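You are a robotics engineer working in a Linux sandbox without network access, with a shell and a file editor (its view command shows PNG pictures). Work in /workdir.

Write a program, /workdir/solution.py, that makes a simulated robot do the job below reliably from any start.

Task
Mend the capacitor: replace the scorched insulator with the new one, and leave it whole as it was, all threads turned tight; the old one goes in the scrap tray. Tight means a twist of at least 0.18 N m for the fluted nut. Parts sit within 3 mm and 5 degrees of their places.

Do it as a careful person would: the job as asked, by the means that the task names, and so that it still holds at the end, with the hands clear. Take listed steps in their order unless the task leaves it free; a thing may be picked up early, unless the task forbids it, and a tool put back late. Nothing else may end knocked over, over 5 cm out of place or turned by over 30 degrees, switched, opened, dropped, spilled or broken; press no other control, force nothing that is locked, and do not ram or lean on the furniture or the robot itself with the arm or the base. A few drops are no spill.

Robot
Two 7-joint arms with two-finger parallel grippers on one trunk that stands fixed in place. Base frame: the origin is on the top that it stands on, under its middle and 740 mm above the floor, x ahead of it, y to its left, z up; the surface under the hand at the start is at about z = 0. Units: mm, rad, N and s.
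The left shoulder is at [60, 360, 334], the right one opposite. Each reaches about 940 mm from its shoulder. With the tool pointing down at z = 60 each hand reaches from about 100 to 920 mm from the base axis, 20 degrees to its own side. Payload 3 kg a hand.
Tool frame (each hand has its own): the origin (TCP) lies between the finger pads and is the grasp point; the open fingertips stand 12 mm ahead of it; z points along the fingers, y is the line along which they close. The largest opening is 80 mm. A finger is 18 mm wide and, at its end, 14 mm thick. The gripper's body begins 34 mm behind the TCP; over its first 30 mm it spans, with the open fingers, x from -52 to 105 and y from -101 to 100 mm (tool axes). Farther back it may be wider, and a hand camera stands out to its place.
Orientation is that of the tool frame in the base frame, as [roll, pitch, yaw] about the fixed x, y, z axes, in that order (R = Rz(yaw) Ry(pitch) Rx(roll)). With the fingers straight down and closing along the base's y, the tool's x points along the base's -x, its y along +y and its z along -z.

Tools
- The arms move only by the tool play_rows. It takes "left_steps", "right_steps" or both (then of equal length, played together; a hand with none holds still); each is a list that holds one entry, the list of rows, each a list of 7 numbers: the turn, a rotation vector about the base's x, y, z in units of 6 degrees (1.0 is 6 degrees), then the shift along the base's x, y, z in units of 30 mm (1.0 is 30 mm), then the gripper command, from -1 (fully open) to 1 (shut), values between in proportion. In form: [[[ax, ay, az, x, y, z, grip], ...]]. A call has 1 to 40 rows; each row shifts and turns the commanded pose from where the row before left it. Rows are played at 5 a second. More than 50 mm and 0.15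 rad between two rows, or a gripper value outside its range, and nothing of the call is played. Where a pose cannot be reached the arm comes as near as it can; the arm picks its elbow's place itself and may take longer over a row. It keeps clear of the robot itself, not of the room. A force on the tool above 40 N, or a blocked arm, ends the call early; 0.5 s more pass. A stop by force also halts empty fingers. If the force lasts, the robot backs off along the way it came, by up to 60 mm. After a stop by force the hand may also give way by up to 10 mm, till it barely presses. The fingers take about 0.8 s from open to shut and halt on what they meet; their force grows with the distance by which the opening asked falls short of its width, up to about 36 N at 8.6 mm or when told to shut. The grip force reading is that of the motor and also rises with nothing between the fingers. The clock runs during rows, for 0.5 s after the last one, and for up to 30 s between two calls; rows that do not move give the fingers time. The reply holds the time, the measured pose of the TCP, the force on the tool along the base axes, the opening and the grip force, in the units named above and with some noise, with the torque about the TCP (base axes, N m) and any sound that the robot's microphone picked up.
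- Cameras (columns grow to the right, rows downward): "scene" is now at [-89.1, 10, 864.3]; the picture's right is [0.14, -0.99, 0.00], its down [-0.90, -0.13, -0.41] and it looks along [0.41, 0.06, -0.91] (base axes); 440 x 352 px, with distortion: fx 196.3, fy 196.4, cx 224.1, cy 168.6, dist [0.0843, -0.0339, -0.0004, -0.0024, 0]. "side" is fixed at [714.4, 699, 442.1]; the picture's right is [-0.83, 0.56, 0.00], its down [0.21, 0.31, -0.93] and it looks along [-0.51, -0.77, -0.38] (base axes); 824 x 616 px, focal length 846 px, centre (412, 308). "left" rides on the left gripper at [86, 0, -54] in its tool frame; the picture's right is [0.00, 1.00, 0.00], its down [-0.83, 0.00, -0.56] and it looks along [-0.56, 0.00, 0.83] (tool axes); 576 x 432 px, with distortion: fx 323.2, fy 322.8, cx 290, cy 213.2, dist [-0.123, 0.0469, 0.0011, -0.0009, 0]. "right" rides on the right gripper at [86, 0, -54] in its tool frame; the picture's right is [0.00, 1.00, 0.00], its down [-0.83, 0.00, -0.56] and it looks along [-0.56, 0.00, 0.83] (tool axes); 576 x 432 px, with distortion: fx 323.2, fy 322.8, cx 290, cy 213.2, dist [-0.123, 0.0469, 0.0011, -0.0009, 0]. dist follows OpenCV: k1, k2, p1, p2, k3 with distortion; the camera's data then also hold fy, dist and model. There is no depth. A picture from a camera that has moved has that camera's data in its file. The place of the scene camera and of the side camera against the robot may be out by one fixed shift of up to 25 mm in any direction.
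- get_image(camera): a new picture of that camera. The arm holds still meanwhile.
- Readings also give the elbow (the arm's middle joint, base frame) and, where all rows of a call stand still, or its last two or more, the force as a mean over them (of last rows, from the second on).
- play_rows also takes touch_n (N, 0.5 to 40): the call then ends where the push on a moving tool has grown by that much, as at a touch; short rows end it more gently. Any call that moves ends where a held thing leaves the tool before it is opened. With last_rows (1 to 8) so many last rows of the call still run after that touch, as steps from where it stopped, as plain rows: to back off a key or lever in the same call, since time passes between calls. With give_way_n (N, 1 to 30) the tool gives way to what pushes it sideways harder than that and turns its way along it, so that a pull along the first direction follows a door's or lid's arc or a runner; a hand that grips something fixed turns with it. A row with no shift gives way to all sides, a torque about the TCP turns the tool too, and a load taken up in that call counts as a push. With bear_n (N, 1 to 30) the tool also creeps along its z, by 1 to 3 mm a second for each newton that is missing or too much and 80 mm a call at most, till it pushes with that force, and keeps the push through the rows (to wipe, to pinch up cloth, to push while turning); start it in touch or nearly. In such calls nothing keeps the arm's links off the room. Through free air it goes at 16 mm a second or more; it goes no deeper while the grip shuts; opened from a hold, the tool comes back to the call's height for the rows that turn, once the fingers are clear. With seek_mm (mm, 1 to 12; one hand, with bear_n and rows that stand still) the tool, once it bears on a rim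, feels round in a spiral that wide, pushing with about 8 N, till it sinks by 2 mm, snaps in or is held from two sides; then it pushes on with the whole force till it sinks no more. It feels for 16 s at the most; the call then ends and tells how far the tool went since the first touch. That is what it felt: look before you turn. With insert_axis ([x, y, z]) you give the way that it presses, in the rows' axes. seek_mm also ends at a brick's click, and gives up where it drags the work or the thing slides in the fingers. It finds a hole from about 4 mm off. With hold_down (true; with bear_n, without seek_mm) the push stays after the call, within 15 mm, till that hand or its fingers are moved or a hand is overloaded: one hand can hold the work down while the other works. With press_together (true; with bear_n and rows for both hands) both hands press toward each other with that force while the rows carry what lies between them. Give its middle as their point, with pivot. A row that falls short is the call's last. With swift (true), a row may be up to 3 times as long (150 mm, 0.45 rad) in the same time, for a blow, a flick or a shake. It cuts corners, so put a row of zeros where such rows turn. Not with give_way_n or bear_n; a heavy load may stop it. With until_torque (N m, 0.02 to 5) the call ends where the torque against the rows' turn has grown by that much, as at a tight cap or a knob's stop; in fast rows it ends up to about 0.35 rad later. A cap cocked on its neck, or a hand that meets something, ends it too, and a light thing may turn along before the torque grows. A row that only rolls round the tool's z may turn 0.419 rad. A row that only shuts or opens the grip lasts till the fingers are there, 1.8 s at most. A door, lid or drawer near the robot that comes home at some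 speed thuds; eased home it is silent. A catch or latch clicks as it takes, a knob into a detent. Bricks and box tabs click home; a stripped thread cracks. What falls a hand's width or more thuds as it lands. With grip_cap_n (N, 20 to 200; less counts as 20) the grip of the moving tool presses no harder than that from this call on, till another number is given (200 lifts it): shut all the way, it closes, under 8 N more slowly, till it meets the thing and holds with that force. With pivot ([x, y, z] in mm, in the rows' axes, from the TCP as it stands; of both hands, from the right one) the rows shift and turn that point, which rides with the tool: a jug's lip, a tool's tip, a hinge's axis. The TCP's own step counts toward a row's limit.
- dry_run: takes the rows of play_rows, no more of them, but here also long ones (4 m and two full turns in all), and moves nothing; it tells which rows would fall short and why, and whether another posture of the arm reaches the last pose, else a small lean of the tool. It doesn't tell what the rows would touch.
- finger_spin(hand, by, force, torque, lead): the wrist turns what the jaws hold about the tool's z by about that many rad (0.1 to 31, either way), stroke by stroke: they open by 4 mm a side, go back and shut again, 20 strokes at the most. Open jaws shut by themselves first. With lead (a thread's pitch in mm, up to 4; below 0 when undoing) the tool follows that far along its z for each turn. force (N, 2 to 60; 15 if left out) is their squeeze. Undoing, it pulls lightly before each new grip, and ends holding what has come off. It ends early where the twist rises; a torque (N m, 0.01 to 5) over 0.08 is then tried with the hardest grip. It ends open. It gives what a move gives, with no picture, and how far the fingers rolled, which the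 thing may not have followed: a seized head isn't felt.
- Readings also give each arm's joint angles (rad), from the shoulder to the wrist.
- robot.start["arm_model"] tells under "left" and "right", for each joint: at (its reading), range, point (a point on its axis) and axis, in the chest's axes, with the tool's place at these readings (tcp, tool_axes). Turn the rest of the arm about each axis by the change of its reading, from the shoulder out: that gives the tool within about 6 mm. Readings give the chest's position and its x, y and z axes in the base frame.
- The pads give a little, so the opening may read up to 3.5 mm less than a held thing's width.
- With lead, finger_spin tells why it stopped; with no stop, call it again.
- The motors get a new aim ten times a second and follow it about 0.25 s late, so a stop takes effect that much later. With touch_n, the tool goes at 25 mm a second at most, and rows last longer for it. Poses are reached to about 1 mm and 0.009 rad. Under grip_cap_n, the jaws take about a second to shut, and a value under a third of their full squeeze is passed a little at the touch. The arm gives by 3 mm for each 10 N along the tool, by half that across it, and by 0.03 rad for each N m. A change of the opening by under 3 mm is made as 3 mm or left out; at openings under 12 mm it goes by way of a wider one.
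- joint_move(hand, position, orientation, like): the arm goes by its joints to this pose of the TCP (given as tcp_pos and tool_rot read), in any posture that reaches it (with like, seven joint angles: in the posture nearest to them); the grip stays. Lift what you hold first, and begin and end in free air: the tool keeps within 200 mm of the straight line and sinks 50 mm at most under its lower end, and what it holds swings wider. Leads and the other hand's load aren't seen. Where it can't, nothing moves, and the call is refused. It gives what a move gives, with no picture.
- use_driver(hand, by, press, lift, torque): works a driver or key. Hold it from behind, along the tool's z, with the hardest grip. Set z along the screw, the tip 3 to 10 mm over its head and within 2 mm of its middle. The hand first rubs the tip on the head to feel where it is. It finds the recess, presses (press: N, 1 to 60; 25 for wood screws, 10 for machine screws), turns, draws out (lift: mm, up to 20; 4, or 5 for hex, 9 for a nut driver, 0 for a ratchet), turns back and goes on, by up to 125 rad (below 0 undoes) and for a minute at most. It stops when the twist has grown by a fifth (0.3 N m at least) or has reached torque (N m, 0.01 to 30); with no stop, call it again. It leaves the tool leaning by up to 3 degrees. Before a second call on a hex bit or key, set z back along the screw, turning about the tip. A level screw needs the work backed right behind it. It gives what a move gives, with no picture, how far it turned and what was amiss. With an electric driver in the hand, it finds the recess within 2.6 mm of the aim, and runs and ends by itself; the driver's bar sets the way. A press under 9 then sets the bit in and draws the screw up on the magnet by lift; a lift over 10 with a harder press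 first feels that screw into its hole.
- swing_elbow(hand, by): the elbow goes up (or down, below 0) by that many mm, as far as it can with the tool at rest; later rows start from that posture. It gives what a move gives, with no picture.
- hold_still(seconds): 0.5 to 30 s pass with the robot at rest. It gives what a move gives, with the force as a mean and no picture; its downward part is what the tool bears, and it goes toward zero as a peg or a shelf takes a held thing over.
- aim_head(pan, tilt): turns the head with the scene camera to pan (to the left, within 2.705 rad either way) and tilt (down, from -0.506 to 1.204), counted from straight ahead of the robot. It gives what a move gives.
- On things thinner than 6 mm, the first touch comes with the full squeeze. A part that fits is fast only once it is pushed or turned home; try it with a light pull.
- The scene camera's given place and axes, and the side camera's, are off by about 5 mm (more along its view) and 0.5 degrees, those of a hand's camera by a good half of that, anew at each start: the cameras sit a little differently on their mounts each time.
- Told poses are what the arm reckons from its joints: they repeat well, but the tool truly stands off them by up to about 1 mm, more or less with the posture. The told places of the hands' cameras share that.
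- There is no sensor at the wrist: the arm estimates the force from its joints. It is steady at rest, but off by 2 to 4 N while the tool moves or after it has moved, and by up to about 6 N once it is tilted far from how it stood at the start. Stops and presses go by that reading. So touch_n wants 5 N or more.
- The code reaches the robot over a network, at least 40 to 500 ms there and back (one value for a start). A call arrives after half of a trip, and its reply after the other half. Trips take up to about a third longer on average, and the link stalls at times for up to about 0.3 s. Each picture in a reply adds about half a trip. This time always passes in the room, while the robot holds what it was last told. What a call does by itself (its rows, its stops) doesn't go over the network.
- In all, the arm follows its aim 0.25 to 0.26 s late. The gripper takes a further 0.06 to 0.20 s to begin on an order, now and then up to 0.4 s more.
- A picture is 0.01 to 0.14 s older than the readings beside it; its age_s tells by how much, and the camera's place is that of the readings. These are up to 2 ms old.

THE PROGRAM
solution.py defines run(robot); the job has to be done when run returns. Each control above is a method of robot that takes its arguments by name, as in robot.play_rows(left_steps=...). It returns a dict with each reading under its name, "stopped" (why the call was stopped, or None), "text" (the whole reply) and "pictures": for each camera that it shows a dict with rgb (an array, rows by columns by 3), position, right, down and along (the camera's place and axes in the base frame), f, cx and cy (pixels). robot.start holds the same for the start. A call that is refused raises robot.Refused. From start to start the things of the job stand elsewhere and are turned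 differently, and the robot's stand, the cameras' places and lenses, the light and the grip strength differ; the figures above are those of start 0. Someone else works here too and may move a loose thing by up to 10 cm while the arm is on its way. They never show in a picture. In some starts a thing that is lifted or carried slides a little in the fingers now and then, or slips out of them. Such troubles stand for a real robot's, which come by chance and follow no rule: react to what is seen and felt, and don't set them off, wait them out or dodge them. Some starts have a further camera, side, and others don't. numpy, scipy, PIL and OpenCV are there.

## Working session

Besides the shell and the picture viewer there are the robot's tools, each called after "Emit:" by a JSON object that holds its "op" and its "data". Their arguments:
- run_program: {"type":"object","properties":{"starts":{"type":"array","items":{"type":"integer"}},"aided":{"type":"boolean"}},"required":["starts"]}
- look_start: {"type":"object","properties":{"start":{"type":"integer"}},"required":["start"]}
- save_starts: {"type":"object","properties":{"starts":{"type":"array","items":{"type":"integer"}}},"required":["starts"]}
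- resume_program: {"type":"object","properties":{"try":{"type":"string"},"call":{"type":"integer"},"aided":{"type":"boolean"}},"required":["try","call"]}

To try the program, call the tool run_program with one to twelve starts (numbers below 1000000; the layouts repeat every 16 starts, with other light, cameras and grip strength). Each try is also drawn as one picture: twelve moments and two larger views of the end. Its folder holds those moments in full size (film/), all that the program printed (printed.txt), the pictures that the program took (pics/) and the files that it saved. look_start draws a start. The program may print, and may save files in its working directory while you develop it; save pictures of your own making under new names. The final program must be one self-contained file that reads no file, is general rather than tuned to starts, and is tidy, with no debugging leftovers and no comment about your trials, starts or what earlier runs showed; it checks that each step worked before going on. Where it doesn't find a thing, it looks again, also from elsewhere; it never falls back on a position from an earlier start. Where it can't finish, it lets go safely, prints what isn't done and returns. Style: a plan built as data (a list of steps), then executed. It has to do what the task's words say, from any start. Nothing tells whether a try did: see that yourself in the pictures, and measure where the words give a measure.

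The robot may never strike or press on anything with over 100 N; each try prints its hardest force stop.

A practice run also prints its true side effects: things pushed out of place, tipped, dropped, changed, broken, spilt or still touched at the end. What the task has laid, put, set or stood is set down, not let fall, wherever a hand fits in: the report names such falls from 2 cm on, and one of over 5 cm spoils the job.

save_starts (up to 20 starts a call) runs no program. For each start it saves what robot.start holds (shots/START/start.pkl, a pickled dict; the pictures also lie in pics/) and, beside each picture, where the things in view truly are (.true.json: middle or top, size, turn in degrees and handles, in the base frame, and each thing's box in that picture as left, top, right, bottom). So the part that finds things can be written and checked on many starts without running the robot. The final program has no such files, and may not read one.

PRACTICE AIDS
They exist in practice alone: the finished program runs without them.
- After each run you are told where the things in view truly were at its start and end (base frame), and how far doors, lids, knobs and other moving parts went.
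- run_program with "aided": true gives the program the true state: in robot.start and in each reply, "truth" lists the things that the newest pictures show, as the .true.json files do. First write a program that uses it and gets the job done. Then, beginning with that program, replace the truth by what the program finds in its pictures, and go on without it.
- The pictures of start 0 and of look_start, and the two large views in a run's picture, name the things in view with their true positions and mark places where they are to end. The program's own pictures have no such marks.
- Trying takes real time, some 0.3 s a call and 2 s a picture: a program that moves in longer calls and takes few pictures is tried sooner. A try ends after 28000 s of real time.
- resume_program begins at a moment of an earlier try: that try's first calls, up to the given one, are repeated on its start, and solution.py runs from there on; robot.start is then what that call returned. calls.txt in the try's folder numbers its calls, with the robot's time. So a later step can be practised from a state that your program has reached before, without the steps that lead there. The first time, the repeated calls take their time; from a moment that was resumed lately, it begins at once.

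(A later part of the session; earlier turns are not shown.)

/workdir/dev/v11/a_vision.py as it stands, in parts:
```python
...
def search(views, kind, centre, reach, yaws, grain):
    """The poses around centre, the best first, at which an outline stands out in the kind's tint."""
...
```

Emit:
{"op": "run_program", "data": {"starts": [304,305,306,307,308,309,310,311,312,313,314,315], "aided": false}}

```text
start 304: the program ran to its end; ended at 966 s after 663 calls; force stops 0; side effects: none; picture: runs/042_start304/film.png
truly, at the start (base frame, mm): capacitor chassis middle [302.0, 158.0, 46.0], turned -61.0 degrees; stand-off middle [278.0, 202.0, 28.0], turned -61.0 degrees; stand-off middle [326.0, 114.0, 28.0], turned -61.0 degrees; lower plate middle [302.0, 158.0, 45.0], turned -61.0 degrees; new insulator middle [202.0, -71.0, 25.0], turned -80.0 degrees; terminal plate middle [302.0, 158.0, 72.0], turned -61.0 degrees; clamp bridge middle [302.0, 158.0, 64.0], turned -61.0 degrees; fluted nut middle [278.0, 202.0, 76.0], turned -61.0 degrees; fluted nut middle [326.0, 114.0, 76.0], turned -61.0 degrees; scorched insulator middle [302.0, 158.0, 50.0], turned -61.0 degrees; scrap top [357.0, -118.0, 4.0], turned -91.0 degrees; leaflet middle [570.0, 94.0, 133.0], turned -85.0 degrees; scrap tray middle [357.0, -118.0, 18.0], turned -91.0 degrees; spares carton middle [650.0, 650.0, 85.0], turned -93.0 degrees; plate rest middle [240.0, 400.0, 11.0], turned -90.0 degrees
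truly, at the end (base frame, mm): capacitor chassis middle [302.0, 158.0, 46.0], turned -62.0 degrees; stand-off middle [278.0, 202.0, 28.0], turned -62.0 degrees; stand-off middle [326.0, 114.0, 28.0], turned -62.0 degrees; lower plate middle [301.0, 158.0, 45.0], turned -62.0 degrees; new insulator middle [301.0, 157.0, 50.0], turned -62.0 degrees; terminal plate middle [301.0, 157.0, 72.0], turned -62.0 degrees; clamp bridge middle [301.0, 157.0, 64.0], turned -62.0 degrees; fluted nut middle [278.0, 202.0, 76.0], turned -19.0 degrees; fluted nut middle [326.0, 114.0, 76.0], turned -13.0 degrees; scorched insulator middle [357.0, -115.0, 7.0], turned -91.0 degrees; scrap top [357.0, -118.0, 4.0], turned -91.0 degrees; leaflet middle [570.0, 94.0, 133.0], turned -85.0 degrees; insulator rest middle [202.0, -71.0, 11.0], turned -80.0 degrees; scrap tray middle [357.0, -118.0, 18.0], turned -91.0 degrees; plate rest middle [240.0, 400.0, 11.0], turned -90.0 degrees
The capacitor is mended and the scorched insulator lies in the scrap tray.

start 305: the program ran to its end; ended at 951 s after 652 calls; force stops 0; side effects: none; picture: runs/042_start305/film.png
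truly, at the start (base frame, mm): capacitor chassis middle [161.0, 142.0, 46.0], turned -156.0 degrees; stand-off middle [207.0, 162.0, 28.0], turned -156.0 degrees; stand-off middle [116.0, 121.0, 28.0], turned -156.0 degrees; new insulator middle [238.0, -97.0, 25.0], turned -111.0 degrees; terminal plate middle [161.0, 142.0, 72.0], turned -156.0 degrees; clamp bridge middle [161.0, 142.0, 64.0], turned -156.0 degrees; fluted nut middle [207.0, 162.0, 76.0], turned -156.0 degrees; fluted nut middle [116.0, 121.0, 76.0], turned -156.0 degrees; scorched insulator middle [161.0, 142.0, 50.0], turned -156.0 degrees; scrap top [400.0, -182.0, 4.0], turned -93.0 degrees; leaflet middle [584.0, 117.0, 133.0], turned -92.0 degrees; spares carton middle [650.0, 600.0, 85.0], turned -93.0 degrees; scrap tray middle [400.0, -182.0, 18.0], turned -93.0 degrees; plate rest middle [240.0, 350.0, 11.0], turned -90.0 degrees
truly, at the end (base frame, mm): capacitor chassis middle [162.0, 140.0, 46.0], turned -156.0 degrees; stand-off middle [207.0, 161.0, 28.0], turned -156.0 degrees; stand-off middle [116.0, 120.0, 28.0], turned -156.0 degrees; new insulator middle [160.0, 141.0, 50.0], turned -156.0 degrees; terminal plate middle [160.0, 141.0, 72.0], turned -156.0 degrees; clamp bridge middle [161.0, 141.0, 64.0], turned -156.0 degrees; fluted nut middle [207.0, 161.0, 76.0], turned -142.0 degrees; fluted nut middle [116.0, 120.0, 76.0], turned 164.0 degrees; scorched insulator middle [400.0, -185.0, 7.0], turned 87.0 degrees; scrap top [400.0, -182.0, 4.0], turned -93.0 degrees; plate rest middle [240.0, 350.0, 11.0], turned -90.0 degrees; insulator rest middle [238.0, -97.0, 11.0], turned -111.0 degrees
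The capacitor is mended and the scorched insulator lies in the scrap tray.

start 306: the program ran to its end; ended at 1145 s after 650 calls; force stops 0; side effects: none; picture: runs/042_start306/film.png
truly, at the start (base frame, mm): capacitor chassis middle [275.0, 159.0, 46.0], turned -32.0 degrees; stand-off middle [232.0, 185.0, 28.0], turned -32.0 degrees; stand-off middle [317.0, 133.0, 28.0], turned -32.0 degrees; new insulator middle [133.0, -87.0, 25.0], turned -75.0 degrees; terminal plate middle [275.0, 159.0, 72.0], turned -32.0 degrees; clamp bridge middle [275.0, 159.0, 64.0], turned -32.0 degrees; fluted nut middle [232.0, 185.0, 76.0], turned -32.0 degrees; fluted nut middle [317.0, 133.0, 76.0], turned -32.0 degrees; scorched insulator middle [275.0, 159.0, 50.0], turned -32.0 degrees; scrap top [314.0, -101.0, 4.0], turned -113.0 degrees; leaflet middle [585.0, 149.0, 133.0], turned -103.0 degrees; plate rest middle [240.0, 400.0, 11.0], turned -90.0 degrees; scrap tray middle [314.0, -101.0, 18.0], turned -113.0 degrees; spares carton middle [650.0, 650.0, 85.0], turned -93.0 degrees
truly, at the end (base frame, mm): capacitor chassis middle [275.0, 158.0, 46.0], turned -32.0 degrees; stand-off middle [232.0, 185.0, 28.0], turned -32.0 degrees; stand-off middle [317.0, 132.0, 28.0], turned -32.0 degrees; new insulator middle [275.0, 158.0, 50.0], turned -32.0 degrees; terminal plate middle [275.0, 159.0, 72.0], turned -32.0 degrees; clamp bridge middle [275.0, 158.0, 64.0], turned -32.0 degrees; fluted nut middle [232.0, 185.0, 76.0], turned 55.0 degrees; fluted nut middle [317.0, 132.0, 76.0], turned 61.0 degrees; scorched insulator middle [317.0, -100.0, 7.0], turned -114.0 degrees; scrap top [315.0, -101.0, 4.0], turned -113.0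 degrees; leaflet middle [585.0, 149.0, 133.0], turned -103.0 degrees; scrap tray middle [315.0, -101.0, 18.0], turned -113.0 degrees; plate rest middle [240.0, 400.0, 11.0], turned -90.0 degrees; insulator rest middle [133.0, -87.0, 11.0], turned -75.0 degrees
The capacitor is mended and the scorched insulator lies in the scrap tray.

start 307: the program ran to its end; ended at 1268 s after 720 calls; force stops 0; side effects: none; picture: runs/042_start307/film.png
truly, at the start (base frame, mm): capacitor chassis middle [182.0, 147.0, 46.0], turned -83.0 degrees; stand-off middle [176.0, 196.0, 28.0], turned -83.0 degrees; stand-off middle [188.0, 97.0, 28.0], turned -83.0 degrees; new insulator middle [192.0, -78.0, 25.0], turned -68.0 degrees; terminal plate middle [182.0, 147.0, 72.0], turned -83.0 degrees; clamp bridge middle [182.0, 147.0, 64.0], turned -83.0 degrees; fluted nut middle [176.0, 196.0, 76.0], turned -83.0 degrees; fluted nut middle [188.0, 97.0, 76.0], turned -83.0 degrees; scorched insulator middle [182.0, 147.0, 50.0], turned -83.0 degrees; scrap top [366.0, -123.0, 4.0], turned -87.0 degrees; leaflet middle [466.0, 253.0, 133.0], turned -80.0 degrees; scrap tray middle [366.0, -123.0, 18.0], turned -87.0 degrees; plate rest middle [240.0, 400.0, 11.0], turned -90.0 degrees
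truly, at the end (base frame, mm): capacitor chassis middle [187.0, 146.0, 46.0], turned -83.0 degrees; stand-off middle [181.0, 195.0, 28.0], turned -83.0 degrees; stand-off middle [193.0, 96.0, 28.0], turned -83.0 degrees; new insulator middle [187.0, 146.0, 50.0], turned -83.0 degrees; terminal plate middle [187.0, 145.0, 72.0], turned -83.0 degrees; clamp bridge middle [187.0, 146.0, 64.0], turned -84.0 degrees; fluted nut middle [181.0, 195.0, 76.0], turned -125.0 degrees; fluted nut middle [193.0, 96.0, 76.0], turned -55.0 degrees; scorched insulator middle [367.0, -121.0, 7.0], turned -87.0 degrees; scrap top [367.0, -123.0, 4.0], turned -87.0 degrees; insulator rest middle [192.0, -78.0, 11.0], turned -68.0 degrees; leaflet middle [466.0, 253.0, 133.0], turned -80.0 degrees; scrap tray middle [367.0, -123.0, 18.0], turned -87.0 degrees; plate rest middle [240.0, 400.0, 11.0], turned -90.0 degrees
The capacitor is mended and the scorched insulator lies in the scrap tray.

start 308: the program ran to its end; ended at 1139 s after 655 calls; force stops 0; side effects: none; picture: runs/042_start308/film.png
truly, at the start (base frame, mm): capacitor chassis middle [276.0, 180.0, 46.0], turned -72.0 degrees; stand-off middle [260.0, 228.0, 28.0], turned -72.0 degrees; stand-off middle [291.0, 133.0, 28.0], turned -72.0 degrees; new insulator middle [243.0, -64.0, 25.0], turned -107.0 degrees; terminal plate middle [276.0, 180.0, 72.0], turned -72.0 degrees; clamp bridge middle [276.0, 180.0, 64.0], turned -72.0 degrees; fluted nut middle [260.0, 228.0, 76.0], turned -72.0 degrees; fluted nut middle [291.0, 133.0, 76.0], turned -72.0 degrees; scorched insulator middle [276.0, 180.0, 50.0], turned -72.0 degrees; scrap top [430.0, -145.0, 4.0], turned -82.0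 degrees; leaflet middle [545.0, 242.0, 133.0], turned -79.0 degrees; scrap tray middle [430.0, -145.0, 18.0], turned -82.0 degrees; plate rest middle [240.0, 400.0, 11.0], turned -90.0 degrees; spares carton middle [650.0, 650.0, 85.0], turned -93.0 degrees
truly, at the end (base frame, mm): capacitor chassis middle [276.0, 180.0, 46.0], turned -72.0 degrees; stand-off middle [260.0, 227.0, 28.0], turned -72.0 degrees; stand-off middle [291.0, 132.0, 28.0], turned -72.0 degrees; new insulator middle [275.0, 180.0, 50.0], turned -72.0 degrees; terminal plate middle [276.0, 179.0, 72.0], turned -72.0 degrees; clamp bridge middle [276.0, 180.0, 64.0], turned -72.0 degrees; fluted nut middle [260.0, 227.0, 76.0], turned -46.0 degrees; fluted nut middle [291.0, 132.0, 76.0], turned -75.0 degrees; scorched insulator middle [432.0, -141.0, 7.0], turned -81.0 degrees; scrap top [433.0, -144.0, 4.0], turned -82.0 degrees; leaflet middle [545.0, 242.0, 133.0], turned -79.0 degrees; insulator rest middle [243.0, -64.0, 11.0], turned -107.0 degrees; plate rest middle [240.0, 400.0, 11.0], turned -90.0 degrees
The capacitor is mended and the scorched insulator lies in the scrap tray.

start 309: the program ran to its end; ended at 1235 s after 739 calls; force stops 0; side effects: none; picture: runs/042_start309/film.png
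truly, at the start (base frame, mm): capacitor chassis middle [191.0, 124.0, 46.0], turned -88.0 degrees; stand-off middle [189.0, 173.0, 28.0], turned -88.0 degrees; stand-off middle [192.0, 74.0, 28.0], turned -88.0 degrees; new insulator middle [250.0, -95.0, 25.0], turned -102.0 degrees; terminal plate middle [191.0, 124.0, 72.0], turned -88.0 degrees; clamp bridge middle [191.0, 124.0, 64.0], turned -88.0 degrees; fluted nut middle [189.0, 173.0, 76.0], turned -88.0 degrees; fluted nut middle [192.0, 74.0, 76.0], turned -88.0 degrees; scorched insulator middle [191.0, 124.0, 50.0], turned -88.0 degrees; scrap top [475.0, -114.0, 4.0], turned -93.0 degrees; leaflet middle [447.0, 254.0, 133.0], turned -88.0 degrees; scrap tray middle [475.0, -114.0, 18.0], turned -93.0 degrees; spares carton middle [650.0, 650.0, 85.0], turned -93.0 degrees; plate rest middle [240.0, 400.0, 11.0], turned -90.0 degrees
truly, at the end (base frame, mm): capacitor chassis middle [190.0, 122.0, 46.0], turned -88.0 degrees; stand-off middle [188.0, 172.0, 28.0], turned -88.0 degrees; stand-off middle [191.0, 72.0, 28.0], turned -88.0 degrees; new insulator middle [190.0, 122.0, 50.0], turned -88.0 degrees; terminal plate middle [190.0, 122.0, 72.0], turned -88.0 degrees; clamp bridge middle [190.0, 122.0, 64.0], turned -88.0 degrees; fluted nut middle [188.0, 172.0, 76.0], turned 127.0 degrees; fluted nut middle [191.0, 72.0, 76.0], turned -123.0 degrees; scorched insulator middle [480.0, -111.0, 7.0], turned -93.0 degrees; scrap top [478.0, -114.0, 4.0], turned -93.0 degrees; insulator rest middle [249.0, -95.0, 11.0], turned -102.0 degrees; leaflet middle [447.0, 254.0, 133.0], turned -88.0 degrees
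put on terminal plate: the terminal plate slipped out of the fingers
put on clamp bridge: the clamp bridge slipped out of the fingers
The capacitor is mended and the scorched insulator lies in the scrap tray.

start 310: the program ran to its end; ended at 1135 s after 683 calls; force stops 0; side effects: none; picture: runs/042_start310/film.png
truly, at the start (base frame, mm): capacitor chassis middle [223.0, 245.0, 46.0], turned -70.0 degrees; stand-off middle [206.0, 291.0, 28.0], turned -70.0 degrees; stand-off middle [241.0, 198.0, 28.0], turned -70.0 degrees; new insulator middle [251.0, -47.0, 25.0], turned -92.0 degrees; terminal plate middle [223.0, 245.0, 72.0], turned -70.0 degrees; clamp bridge middle [223.0, 245.0, 64.0], turned -70.0 degrees; fluted nut middle [206.0, 291.0, 76.0], turned -70.0 degrees; fluted nut middle [241.0, 198.0, 76.0], turned -70.0 degrees; scorched insulator middle [223.0, 245.0, 50.0], turned -70.0 degrees; scrap top [433.0, -38.0, 4.0], turned -70.0 degrees; leaflet middle [510.0, 359.0, 133.0], turned -95.0 degrees; scrap tray middle [433.0, -38.0, 18.0], turned -70.0 degrees; plate rest middle [240.0, 500.0, 11.0], turned -90.0 degrees; spares carton middle [650.0, 750.0, 85.0], turned -93.0 degrees
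truly, at the end (base frame, mm): capacitor chassis middle [228.0, 240.0, 46.0], turned -70.0 degrees; stand-off middle [210.0, 287.0, 28.0], turned -70.0 degrees; stand-off middle [245.0, 193.0, 28.0], turned -70.0 degrees; new insulator middle [227.0, 241.0, 50.0], turned -70.0 degrees; terminal plate middle [228.0, 240.0, 72.0], turned -70.0 degrees; clamp bridge middle [228.0, 239.0, 64.0], turned -70.0 degrees; fluted nut middle [210.0, 287.0, 76.0], turned -60.0 degrees; fluted nut middle [245.0, 193.0, 76.0], turned -39.0 degrees; scorched insulator middle [434.0, -35.0, 7.0], turned -70.0 degrees; scrap top [434.0, -37.0, 4.0], turned -70.0 degrees; leaflet middle [510.0, 359.0, 133.0], turned -95.0 degrees; insulator rest middle [251.0, -47.0, 11.0], turned -92.0 degrees; plate rest middle [240.0, 500.0, 11.0], turned -90.0 degrees; scrap tray middle [434.0, -37.0, 18.0], turned -70.0 degrees
The capacitor is mended and the scorched insulator lies in the scrap tray.

start 311: the program ran to its end; ended at 946 s after 684 calls; force stops 0; side effects: none; picture: runs/042_start311/film.png
truly, at the start (base frame, mm): capacitor chassis middle [173.0, 149.0, 46.0], turned -78.0 degrees; stand-off middle [162.0, 198.0, 28.0], turned -78.0 degrees; stand-off middle [183.0, 100.0, 28.0], turned -78.0 degrees; new insulator middle [344.0, -193.0, 25.0], turned -62.0 degrees; terminal plate middle [173.0, 149.0, 72.0], turned -78.0 degrees; clamp bridge middle [173.0, 149.0, 64.0], turned -78.0 degrees; fluted nut middle [162.0, 198.0, 76.0], turned -78.0 degrees; fluted nut middle [183.0, 100.0, 76.0], turned -78.0 degrees; scorched insulator middle [173.0, 149.0, 50.0], turned -78.0 degrees; scrap top [359.0, 50.0, 4.0], turned -86.0 degrees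; leaflet middle [574.0, 105.0, 133.0], turned -95.0 degrees; spares carton middle [650.0, 600.0, 85.0], turned -93.0 degrees; plate rest middle [240.0, 350.0, 11.0], turned -90.0 degrees; scrap tray middle [359.0, 50.0, 18.0], turned -86.0 degrees; insulator rest middle [344.0, -193.0, 11.0], turned -62.0 degrees
truly, at the end (base frame, mm): capacitor chassis middle [175.0, 146.0, 46.0], turned -78.0 degrees; stand-off middle [165.0, 195.0, 28.0], turned -78.0 degrees; stand-off middle [185.0, 97.0, 28.0], turned -78.0 degrees; new insulator middle [175.0, 146.0, 50.0], turned -78.0 degrees; terminal plate middle [175.0, 146.0, 72.0], turned -78.0 degrees; clamp bridge middle [175.0, 146.0, 64.0], turned -78.0 degrees; fluted nut middle [165.0, 195.0, 76.0], turned 7.0 degrees; fluted nut middle [185.0, 97.0, 76.0], turned -45.0 degrees; scorched insulator middle [361.0, 53.0, 7.0], turned -86.0 degrees; scrap top [360.0, 50.0, 4.0], turned -86.0 degrees; scrap tray middle [360.0, 50.0, 18.0], turned -86.0 degrees; plate rest middle [240.0, 350.0, 11.0], turned -90.0 degrees
The capacitor is mended and the scorched insulator lies in the scrap tray.

start 312: the program ran to its end; ended at 1504 s after 989 calls; force stops 0; side effects: none; picture: runs/042_start312/film.png
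truly, at the start (base frame, mm): capacitor chassis middle [283.0, 87.0, 46.0], turned -67.0 degrees; stand-off middle [264.0, 133.0, 28.0], turned -67.0 degrees; stand-off middle [302.0, 41.0, 28.0], turned -67.0 degrees; new insulator middle [110.0, -142.0, 25.0], turned -111.0 degrees; terminal plate middle [283.0, 87.0, 72.0], turned -67.0 degrees; clamp bridge middle [283.0, 87.0, 64.0], turned -67.0 degrees; fluted nut middle [264.0, 133.0, 76.0], turned -67.0 degrees; fluted nut middle [302.0, 41.0, 76.0], turned -67.0 degrees; scorched insulator middle [283.0, 87.0, 50.0], turned -67.0 degrees; scrap top [397.0, -231.0, 4.0], turned -109.0 degrees; leaflet middle [532.0, 149.0, 133.0], turned -91.0 degrees; spares carton middle [650.0, 550.0, 85.0], turned -93.0 degrees; scrap tray middle [397.0, -231.0, 18.0], turned -109.0 degrees
truly, at the end (base frame, mm): capacitor chassis middle [283.0, 86.0, 46.0], turned -68.0 degrees; stand-off middle [264.0, 132.0, 28.0], turned -68.0 degrees; stand-off middle [302.0, 40.0, 28.0], turned -68.0 degrees; new insulator middle [283.0, 87.0, 50.0], turned -68.0 degrees; terminal plate middle [283.0, 86.0, 72.0], turned -68.0 degrees; clamp bridge middle [283.0, 86.0, 64.0], turned -68.0 degrees; fluted nut middle [264.0, 132.0, 76.0], turned 80.0 degrees; fluted nut middle [302.0, 40.0, 76.0], turned -45.0 degrees; scorched insulator middle [405.0, -235.0, 7.0], turned -112.0 degrees; scrap top [407.0, -238.0, 4.0], turned -114.0 degrees; leaflet middle [534.0, 156.0, 133.0], turned -89.0 degrees; plate rest middle [240.0, 300.0, 11.0], turned -90.0 degrees; insulator rest middle [110.0, -142.0, 11.0], turned -111.0 degrees; scrap tray middle [407.0, -238.0, 18.0], turned -114.0 degrees
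put on new insulator: the new insulator slipped out of the fingers
put on new insulator: the new insulator slipped out of the fingers
put on new insulator: the new insulator slipped out of the fingers
put on first nut: the first nut slid past its thread, as it would upside down
The capacitor is mended and the scorched insulator lies in the scrap tray.

start 313: the program ran to its end; ended at 940 s after 675 calls; force stops 0; side effects: none; picture: runs/042_start313/film.png
truly, at the start (base frame, mm): capacitor chassis middle [148.0, 126.0, 46.0], turned -75.0 degrees; stand-off middle [136.0, 175.0, 28.0], turned -75.0 degrees; stand-off middle [161.0, 78.0, 28.0], turned -75.0 degrees; lower plate middle [148.0, 126.0, 45.0], turned -75.0 degrees; new insulator middle [251.0, -116.0, 25.0], turned -92.0 degrees; terminal plate middle [148.0, 126.0, 72.0], turned -75.0 degrees; clamp bridge middle [148.0, 126.0, 64.0], turned -75.0 degrees; fluted nut middle [136.0, 175.0, 76.0], turned -75.0 degrees; fluted nut middle [161.0, 78.0, 76.0], turned -75.0 degrees; scorched insulator middle [148.0, 126.0, 50.0], turned -75.0 degrees; scrap top [396.0, -150.0, 4.0], turned -105.0 degrees; leaflet middle [551.0, 228.0, 133.0], turned -92.0 degrees; scrap tray middle [396.0, -150.0, 18.0], turned -105.0 degrees; plate rest middle [240.0, 400.0, 11.0], turned -90.0 degrees; insulator rest middle [251.0, -116.0, 11.0], turned -92.0 degrees; spares carton middle [650.0, 650.0, 85.0], turned -93.0 degrees
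truly, at the end (base frame, mm): capacitor chassis middle [148.0, 105.0, 46.0], turned -75.0 degrees; stand-off middle [135.0, 153.0, 28.0], turned -75.0 degrees; stand-off middle [161.0, 57.0, 28.0], turned -75.0 degrees; lower plate middle [148.0, 105.0, 45.0], turned -75.0 degrees; new insulator middle [148.0, 105.0, 50.0], turned -75.0 degrees; terminal plate middle [149.0, 105.0, 72.0], turned -75.0 degrees; clamp bridge middle [148.0, 104.0, 64.0], turned -75.0 degrees; fluted nut middle [136.0, 153.0, 76.0], turned -90.0 degrees; fluted nut middle [161.0, 57.0, 76.0], turned -42.0 degrees; scorched insulator middle [399.0, -148.0, 7.0], turned -105.0 degrees; scrap top [398.0, -151.0, 4.0], turned -105.0 degrees; insulator rest middle [251.0, -116.0, 11.0], turned -92.0 degrees
The capacitor is mended and the scorched insulator lies in the scrap tray.

start 314: the program ran to its end; ended at 1048 s after 709 calls; force stops 0; side effects: none; picture: runs/042_start314/film.png
truly, at the start (base frame, mm): capacitor chassis middle [225.0, 221.0, 46.0], turned -90.0 degrees; stand-off middle [225.0, 271.0, 28.0], turned -90.0 degrees; stand-off middle [224.0, 171.0, 28.0], turned -90.0 degrees; new insulator middle [125.0, -9.0, 25.0], turned -82.0 degrees; terminal plate middle [225.0, 221.0, 72.0], turned -90.0 degrees; clamp bridge middle [225.0, 221.0, 64.0], turned -90.0 degrees; fluted nut middle [225.0, 271.0, 76.0], turned -90.0 degrees; fluted nut middle [224.0, 171.0, 76.0], turned -90.0 degrees; scorched insulator middle [225.0, 221.0, 50.0], turned -90.0 degrees; scrap top [386.0, 3.0, 4.0], turned -95.0 degrees; leaflet middle [569.0, 211.0, 133.0], turned -92.0 degrees; scrap tray middle [386.0, 3.0, 18.0], turned -95.0 degrees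; plate rest middle [240.0, 500.0, 11.0], turned -90.0 degrees; spares carton middle [650.0, 750.0, 85.0], turned -93.0 degrees
truly, at the end (base frame, mm): capacitor chassis middle [228.0, 218.0, 46.0], turned -90.0 degrees; stand-off middle [228.0, 268.0, 28.0], turned -90.0 degrees; stand-off middle [227.0, 168.0, 28.0], turned -90.0 degrees; new insulator middle [227.0, 217.0, 50.0], turned -90.0 degrees; terminal plate middle [228.0, 219.0, 72.0], turned -91.0 degrees; clamp bridge middle [227.0, 218.0, 64.0], turned -90.0 degrees; fluted nut middle [228.0, 268.0, 76.0], turned -67.0 degrees; fluted nut middle [227.0, 168.0, 76.0], turned -63.0 degrees; scorched insulator middle [386.0, 2.0, 7.0], turned -94.0 degrees; scrap top [386.0, 3.0, 4.0], turned -95.0 degrees; insulator rest middle [125.0, -9.0, 11.0], turned -82.0 degrees; scrap tray middle [386.0, 3.0, 18.0], turned -95.0 degrees; leaflet middle [569.0, 211.0, 133.0], turned -92.0 degrees
The capacitor is mended and the scorched insulator lies in the scrap tray.

start 315: the program ran to its end; ended at 936 s after 678 calls; force stops 0; side effects: none; picture: runs/042_start315/film.png
truly, at the start (base frame, mm): capacitor chassis middle [233.0, 265.0, 46.0], turned -109.0 degrees; stand-off middle [250.0, 312.0, 28.0], turned -109.0 degrees; stand-off middle [217.0, 218.0, 28.0], turned -109.0 degrees; new insulator middle [154.0, -14.0, 25.0], turned -87.0 degrees; terminal plate middle [233.0, 265.0, 72.0], turned -109.0 degrees; clamp bridge middle [233.0, 265.0, 64.0], turned -109.0 degrees; fluted nut middle [250.0, 312.0, 76.0], turned -109.0 degrees; fluted nut middle [217.0, 218.0, 76.0], turned -109.0 degrees; scorched insulator middle [233.0, 265.0, 50.0], turned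 -109.0 degrees; scrap top [299.0, -68.0, 4.0], turned -107.0 degrees; leaflet middle [577.0, 166.0, 133.0], turned -80.0 degrees; plate rest middle [240.0, 500.0, 11.0], turned -90.0 degrees; scrap tray middle [299.0, -68.0, 18.0], turned -107.0 degrees
truly, at the end (base frame, mm): capacitor chassis middle [251.0, 266.0, 46.0], turned -110.0 degrees; stand-off middle [268.0, 313.0, 28.0], turned -110.0 degrees; stand-off middle [234.0, 219.0, 28.0], turned -110.0 degrees; new insulator middle [252.0, 267.0, 50.0], turned -110.0 degrees; terminal plate middle [251.0, 267.0, 72.0], turned -110.0 degrees; clamp bridge middle [251.0, 267.0, 64.0], turned -110.0 degrees; fluted nut middle [268.0, 313.0, 76.0], turned -180.0 degrees; fluted nut middle [234.0, 219.0, 76.0], turned 160.0 degrees; scorched insulator middle [298.0, -64.0, 7.0], turned -108.0 degrees; scrap top [298.0, -67.0, 4.0], turned -107.0 degrees; insulator rest middle [154.0, -14.0, 11.0], turned -87.0 degrees; leaflet middle [577.0, 166.0, 133.0], turned -80.0 degrees; plate rest middle [240.0, 500.0, 11.0], turned -90.0 degrees; scrap tray middle [298.0, -67.0, 18.0], turned -107.0 degrees
The capacitor is mended and the scorched insulator lies in the scrap tray.
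```

```bash
cd /workdir; cp solution.py dev/final_042.py; ls runs/042_start312 runs/042_start312/film; ls runs/042_start312/pics | wc -l; head -5 runs/042_start312/calls.txt | cut -c1-300; grep -n "finger_spin" runs/042_start312/calls.txt | cut -c1-400
```

```text
runs/042_start312:
calls.txt
film
film.png
pics
printed.txt
solution.py

runs/042_start312/film:
00_0s.png
01_57s.png
02_94s.png
03_155s.png
04_248s.png
05_346s.png
06_531s.png
07_701s.png
08_862s.png
09_1075s.png
10_1263s.png
11_1504s.png
308
1 1.5 s play_rows
2 3.4 s play_rows
3 12.9 s play_rows
4 16.8 s play_rows
5 20.0 s joint_move
857:857 1263.3 s finger_spin
861:861 1281.2 s finger_spin
869:869 1302.4 s finger_spin
969:969 1456.3 s finger_spin
973:973 1473.6 s finger_spin
981:981 1494.9 s finger_spin
```

View /workdir/runs/042_start312/film.png

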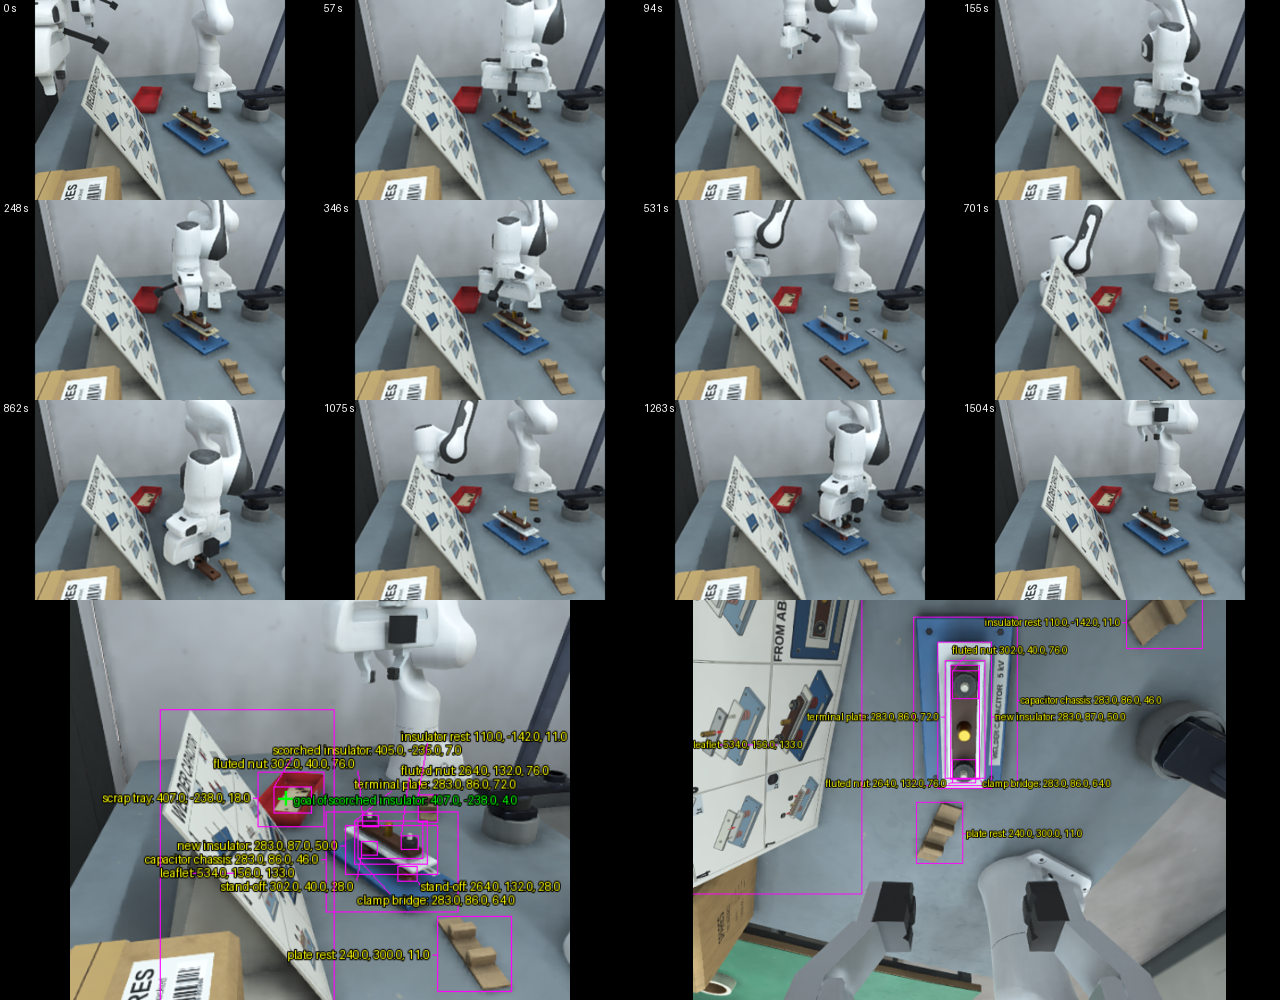

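```bash
cd /workdir; ls runs/042_start312/pics | head -4; cat runs/042_start312/pics/$(ls runs/042_start312/pics | grep json | sed -n 30p) | head -c 900; echo; cat dev/mont.py | head -30; grep get_image runs/042_start312/calls.txt | awk '{printf "%s:%s ", $1, $2}'
```

```text
000_left.json
000_left.png
000_right.json
000_right.png
{"position": [310.4, 206.3, 138.6], "right": [0.8383, -0.5453, -0.0006], "down": [-0.4515, -0.6947, 0.56], "along": [-0.3058, -0.4691, -0.8285], "f": 323.2, "cx": 290.0, "cy": 213.2, "fy": 322.8, "dist": [-0.123, 0.0469, 0.0011, -0.0009, 0], "model": "radial", "age_s": 0.038}
import sys,pickle,numpy as np
from PIL import Image,ImageDraw
def load(f):
    if f.endswith('.pkl'):
        d=pickle.load(open(f,'rb')); return Image.fromarray((d['pic'] if 'pic' in d else d)['rgb'])
    return Image.open(f).convert('RGB')
out=sys.argv[1]; cols=int(sys.argv[2]); sc=float(sys.argv[3]); fs=sys.argv[4:]
ims=[load(f) for f in fs]
W=int(max(i.width for i in ims)*sc);H=int(max(i.height for i in ims)*sc)
M=Image.new('RGB',(W*cols,H*((len(ims)+cols-1)//cols)))
for k,(i,f) in enumerate(zip(ims,fs)):
    i=i.resize((int(i.width*sc),int(i.height*sc)),Image.LANCZOS)
    ImageDraw.Draw(i).text((3,3),f[-40:],fill=(255,255,0))
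    M.paste(i,((k%cols)*W,(k//cols)*H))
M.save(out)
10:26.9 14:30.3 18:34.5 22:38.6 26:47.1 30:51.4 34:55.6 38:64.0 42:69.1 46:74.2 50:78.4 54:82.6 58:86.0 62:94.4 67:100.5 73:109.9 76:114.5 82:119.8 92:137.7 102:156.7 112:176.4 127:201.8 134:214.9 139:220.5 152:238.0 155:242.6 162:249.0 172:268.8 182:289.8 194:311.0 208:334.7 215:347.8 220:353.6 232:369.8 235:374.6 241:383.7 246:389.1 259:407.4 262:412.0 268:421.3 273:426.7 286:444.7 289:449.2 295:459.5 301:466.5 305:469.8 316:483.8 317:484.1 323:492.1 326:496.9 332:505.6 337:514.1 349:529.7 352:534.4 360:545.6 371:556.9 375:562.2 379:570.5 395:601.1 399:606.4 404:615.2 409:624.4 412:629.1 420:640.5 431:651.1 435:656.4 439:664.6 444:673.5 447:678.2 455:689.6 460:696.7 473:713.6 476:718.3 484:729.4 495:740.5 499:745.4 504:755.0 509:763.5 512:768.3 520:779.7 527:786.7 531:789.8 539:802.4 544:807.4 547:812.2 555:822.2 561:827.6 565:830.5 573:842.9 578:848.0 581:852.8 589:862.6 595:868.5 599:871.3 608:884.2 613:889.4 618:893.5 621:898.4 627:906.7 633:911.9 637:915.0 649:934.0 673:988.0 677:993.3 682:999.9 687:1010.8 690:1015.5 696:1023.8 701:1033.3 712:1047.9 716:1053.2 720:1057.4 725:1068.0 728:1072.7 735:1082.0 740:1087.0 751:1101.8 755:1107.0 759:1111.3 764:1118.9 767:1123.7 775:1133.8 781:1140.5 785:1143.7 798:1158.9 801:1163.7 807:1169.1 820:1189.0 832:1209.9 843:1230.2 854:1250.4 858:1263.5 862:1281.4 870:1302.6 878:1312.0 881:1316.7 888:1325.6 894:1331.0 898:1334.3 910:1352.2 913:1356.8 919:1362.1 932:1382.2 945:1404.4 956:1424.2 966:1443.5 970:1456.5 974:1473.8 982:1495.1 987:1501.2 
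```

```bash
cd /workdir; P=runs/042_start312/pics; ls $P | grep png | sed -n '48,75p' | tr '\n' ' '; python3 dev/mont.py dev/o.png 5 0.5 $(ls $P/*right.png | sed -n '47,66p')
```

```text
284_right.png 298_right.png 301_right.png 307_right.png 312_right.png 326_right.png 329_right.png 336_right.png 342_right.png 346_right.png 358_right.png 359_right.png 365_right.png 368_right.png 375_right.png 380_right.png 392_right.png 396_right.png 404_right.png 415_right.png 420_right.png 424_right.png 441_right.png 445_right.png 450_right.png 455_right.png 459_right.png 467_right.png 
```

View /workdir/dev/o.png

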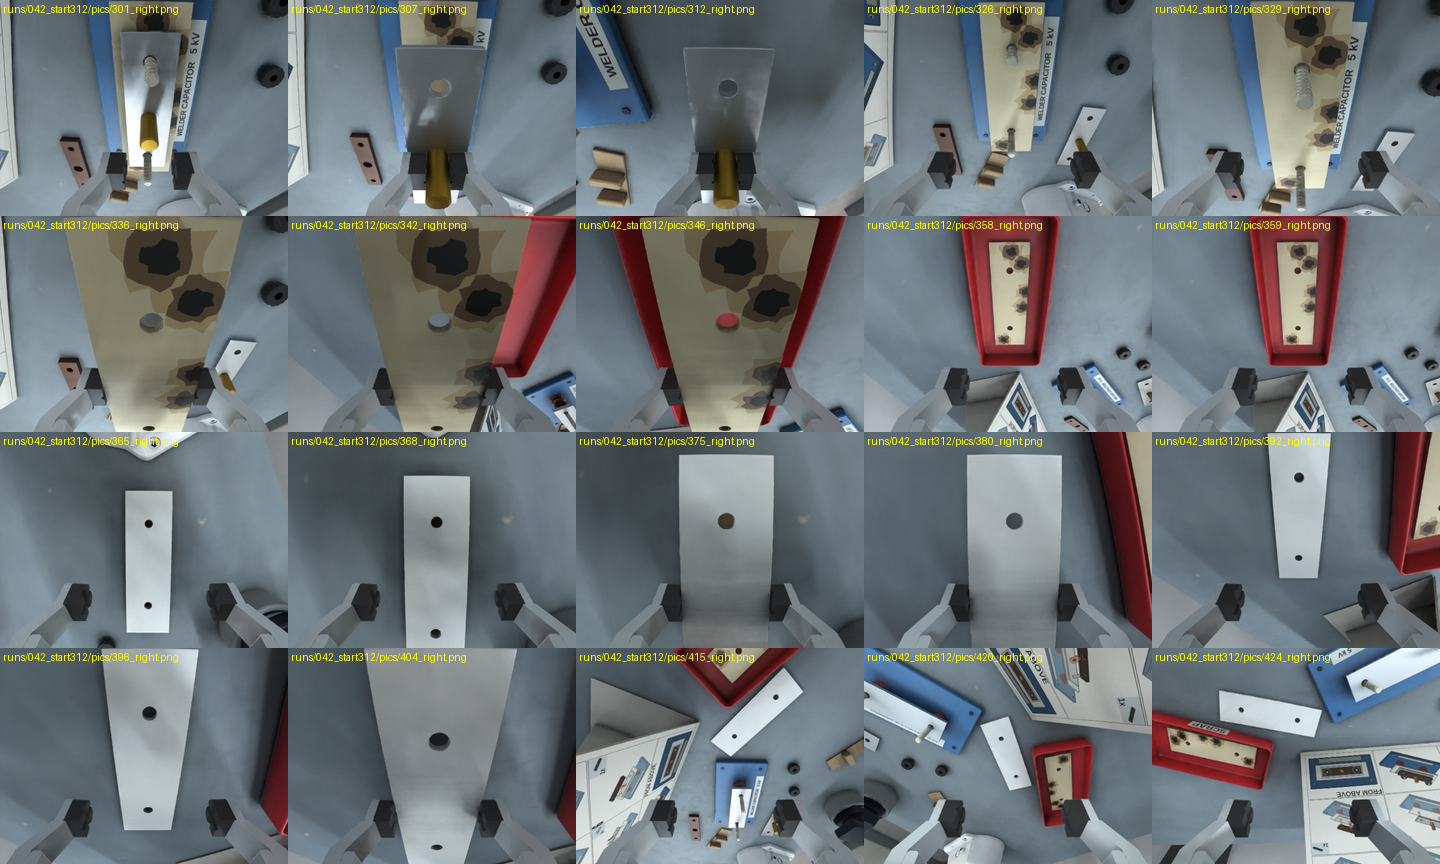

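```bash
cd /workdir; P=runs/042_start312/pics; python3 dev/mont.py dev/o.png 5 0.5 $(ls $P/*right.png | sed -n '67,86p'); python3 dev/mont.py dev/a.png 5 0.5 $(ls $P/*right.png | sed -n '99,123p')
```

```text
(no output)
```

View /workdir/dev/o.png

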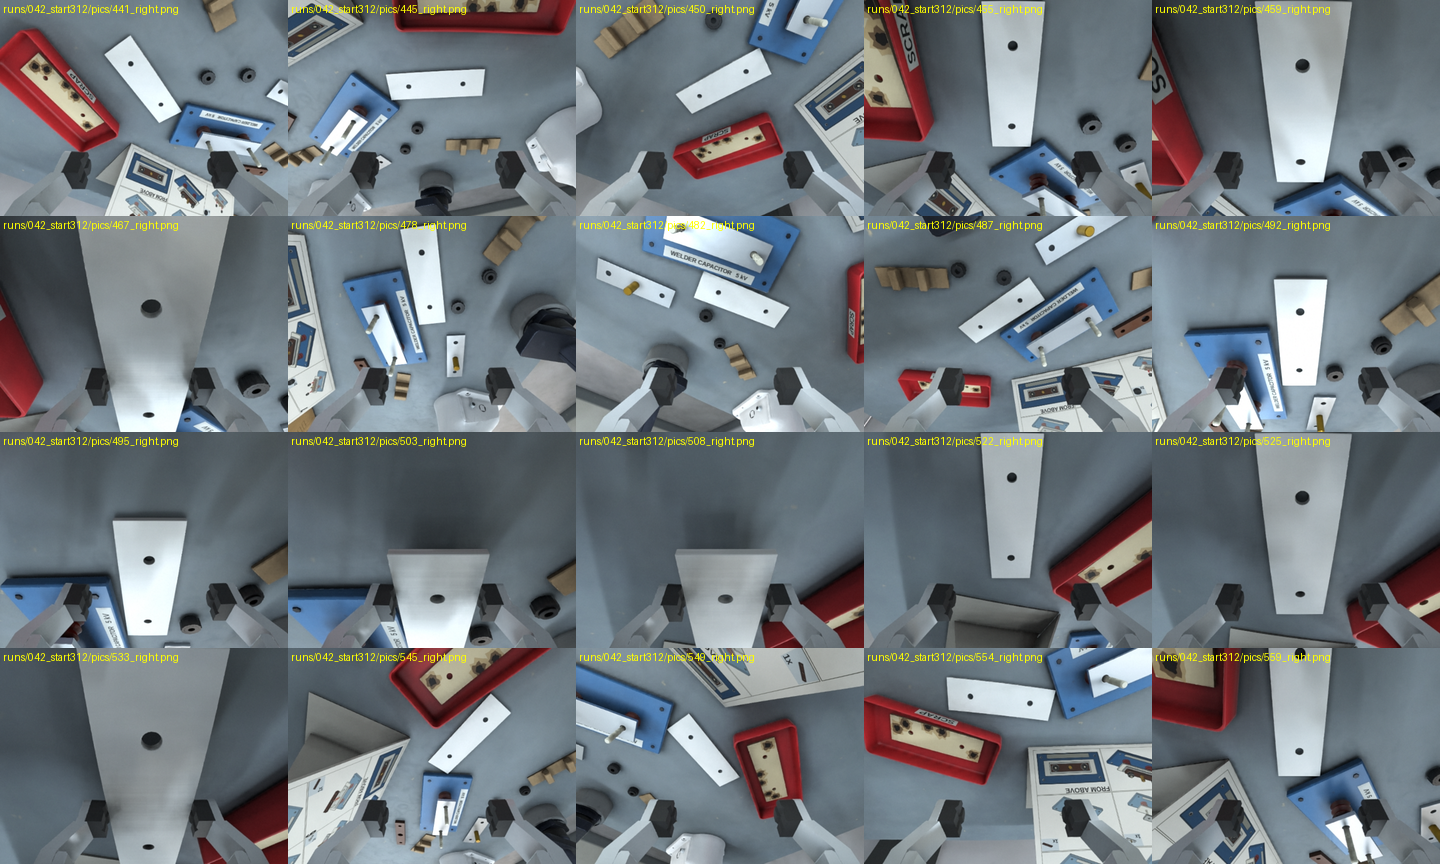

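View /workdir/dev/a.png

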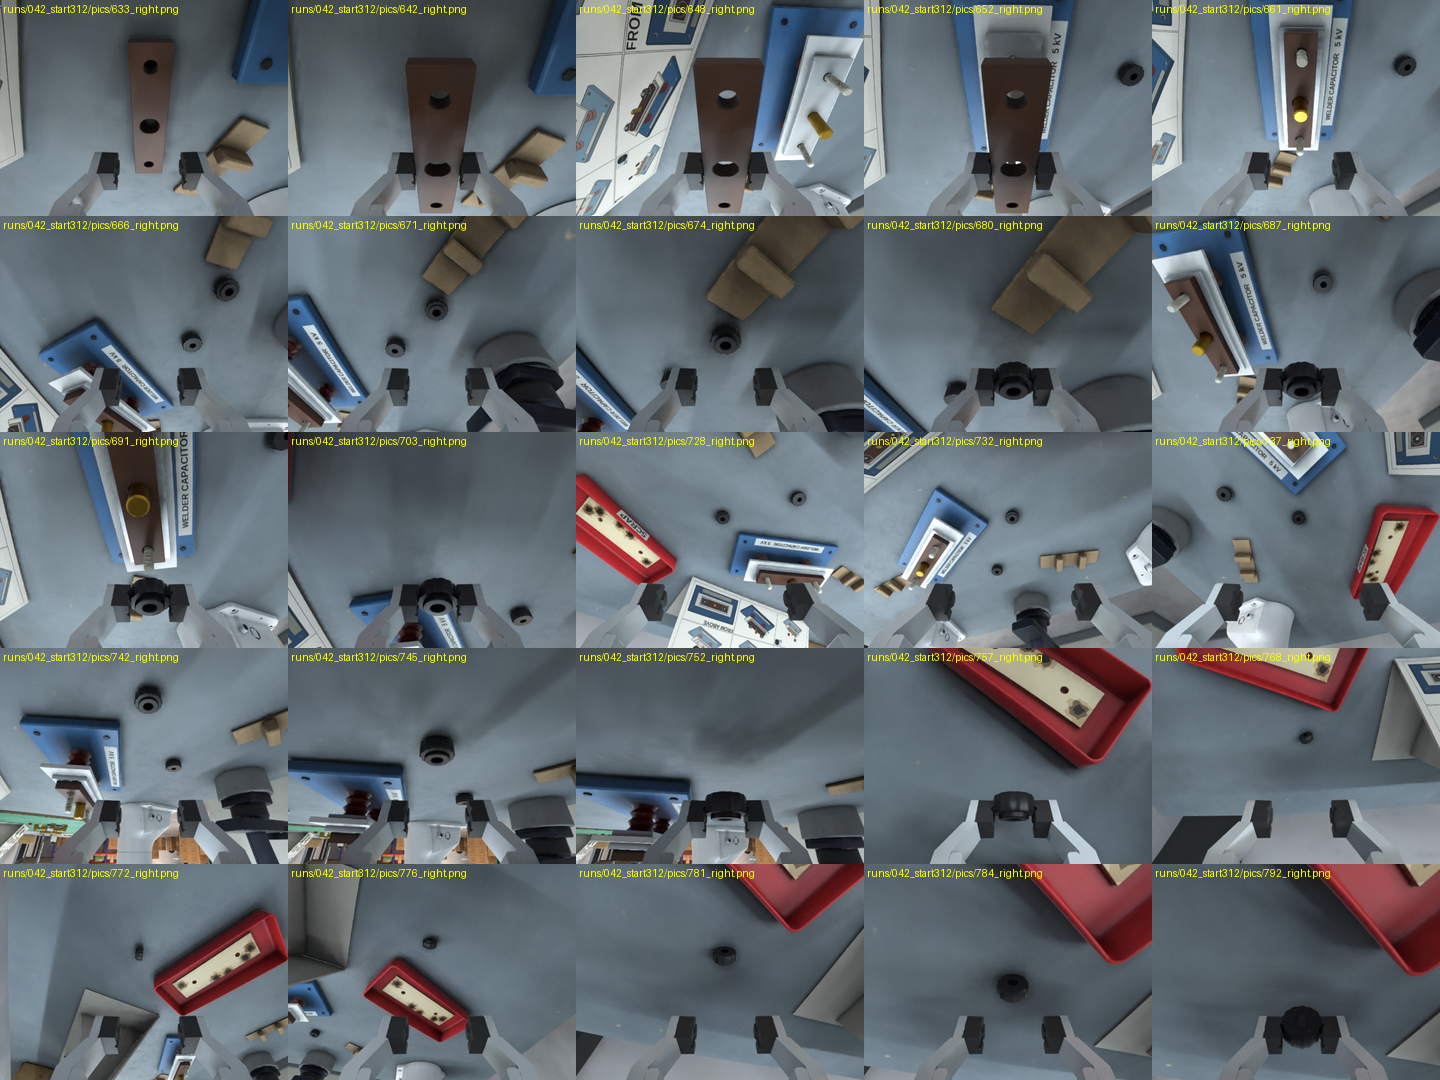

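```bash
cd /workdir; python3 - <<'E'
import glob,re,collections,os
st=collections.defaultdict(lambda:[0,0,[]])
for f in sorted(glob.glob('runs/0[23][0-9]_*/log.txt')+glob.glob('runs/04*/log.txt')):
    run=f.split('/')[1]
    if run<'024': continue
    L=open(f).read().split('\n'); cur=None; inj=False
    for l in L:
        m=re.search(r'take_up\((.*?)\) -> None hold \[([^\]]*)\]',l)
        if m:
            h=[float(v) for v in m.group(2).split()]
            cur=(m.group(1).replace('first ','').replace('second ',''), 'shallow' if 'insulator' in m.group(1) and h[2]<-9 else '')
            st[cur][0]+=1; inj=False
        if 'INJECTED' in l: inj=True
        if 'SETBACK' in l and 'slipped' in l and cur and not inj:
            st[cur][1]+=1; st[cur][2].append(run.replace('_start',':')+'@'+l.split()[0])
for k,v in st.items(): print(k,v)
E
grep -h "slipped" runs/030*/printed.txt runs/042*/printed.txt
```

```text
('nut', '') [308, 8, ['024:3@227', '027:5@211', '028:19@549', '032:56@136', '033:56@136', '033:56@620', '034:204@489', '035:209@551']]
('clamp bridge', '') [152, 7, ['027:11@421', '028:20@229', '028:20@462', '029:46@254', '032:52@555', '035:106@265', '036:106@265']]
('terminal plate', '') [157, 6, ['024:0@350', '024:4@347', '024:5@258', '024:5@380', '027:5@325', '028:20@293']]
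('scorched insulator', '') [74, 1, ['034:204@319']]
('new insulator', '') [72, 1, ['028:18@413']]
('capacitor', '') [65, 0, []]
('new insulator', 'shallow') [9, 1, ['028:18@358']]
('scorched insulator', 'shallow') [5, 0, []]
take off terminal plate: the terminal plate slipped out of the fingers
put on new insulator: the new insulator slipped out of the fingers
put on new insulator: the new insulator slipped out of the fingers
take off clamp bridge: the clamp bridge slipped out of the fingers
put on terminal plate: the terminal plate slipped out of the fingers
put on terminal plate: the terminal plate slipped out of the fingers
put on clamp bridge: the clamp bridge slipped out of the fingers
put on new insulator: the new insulator slipped out of the fingers
put on new insulator: the new insulator slipped out of the fingers
put on new insulator: the new insulator slipped out of the fingers
```

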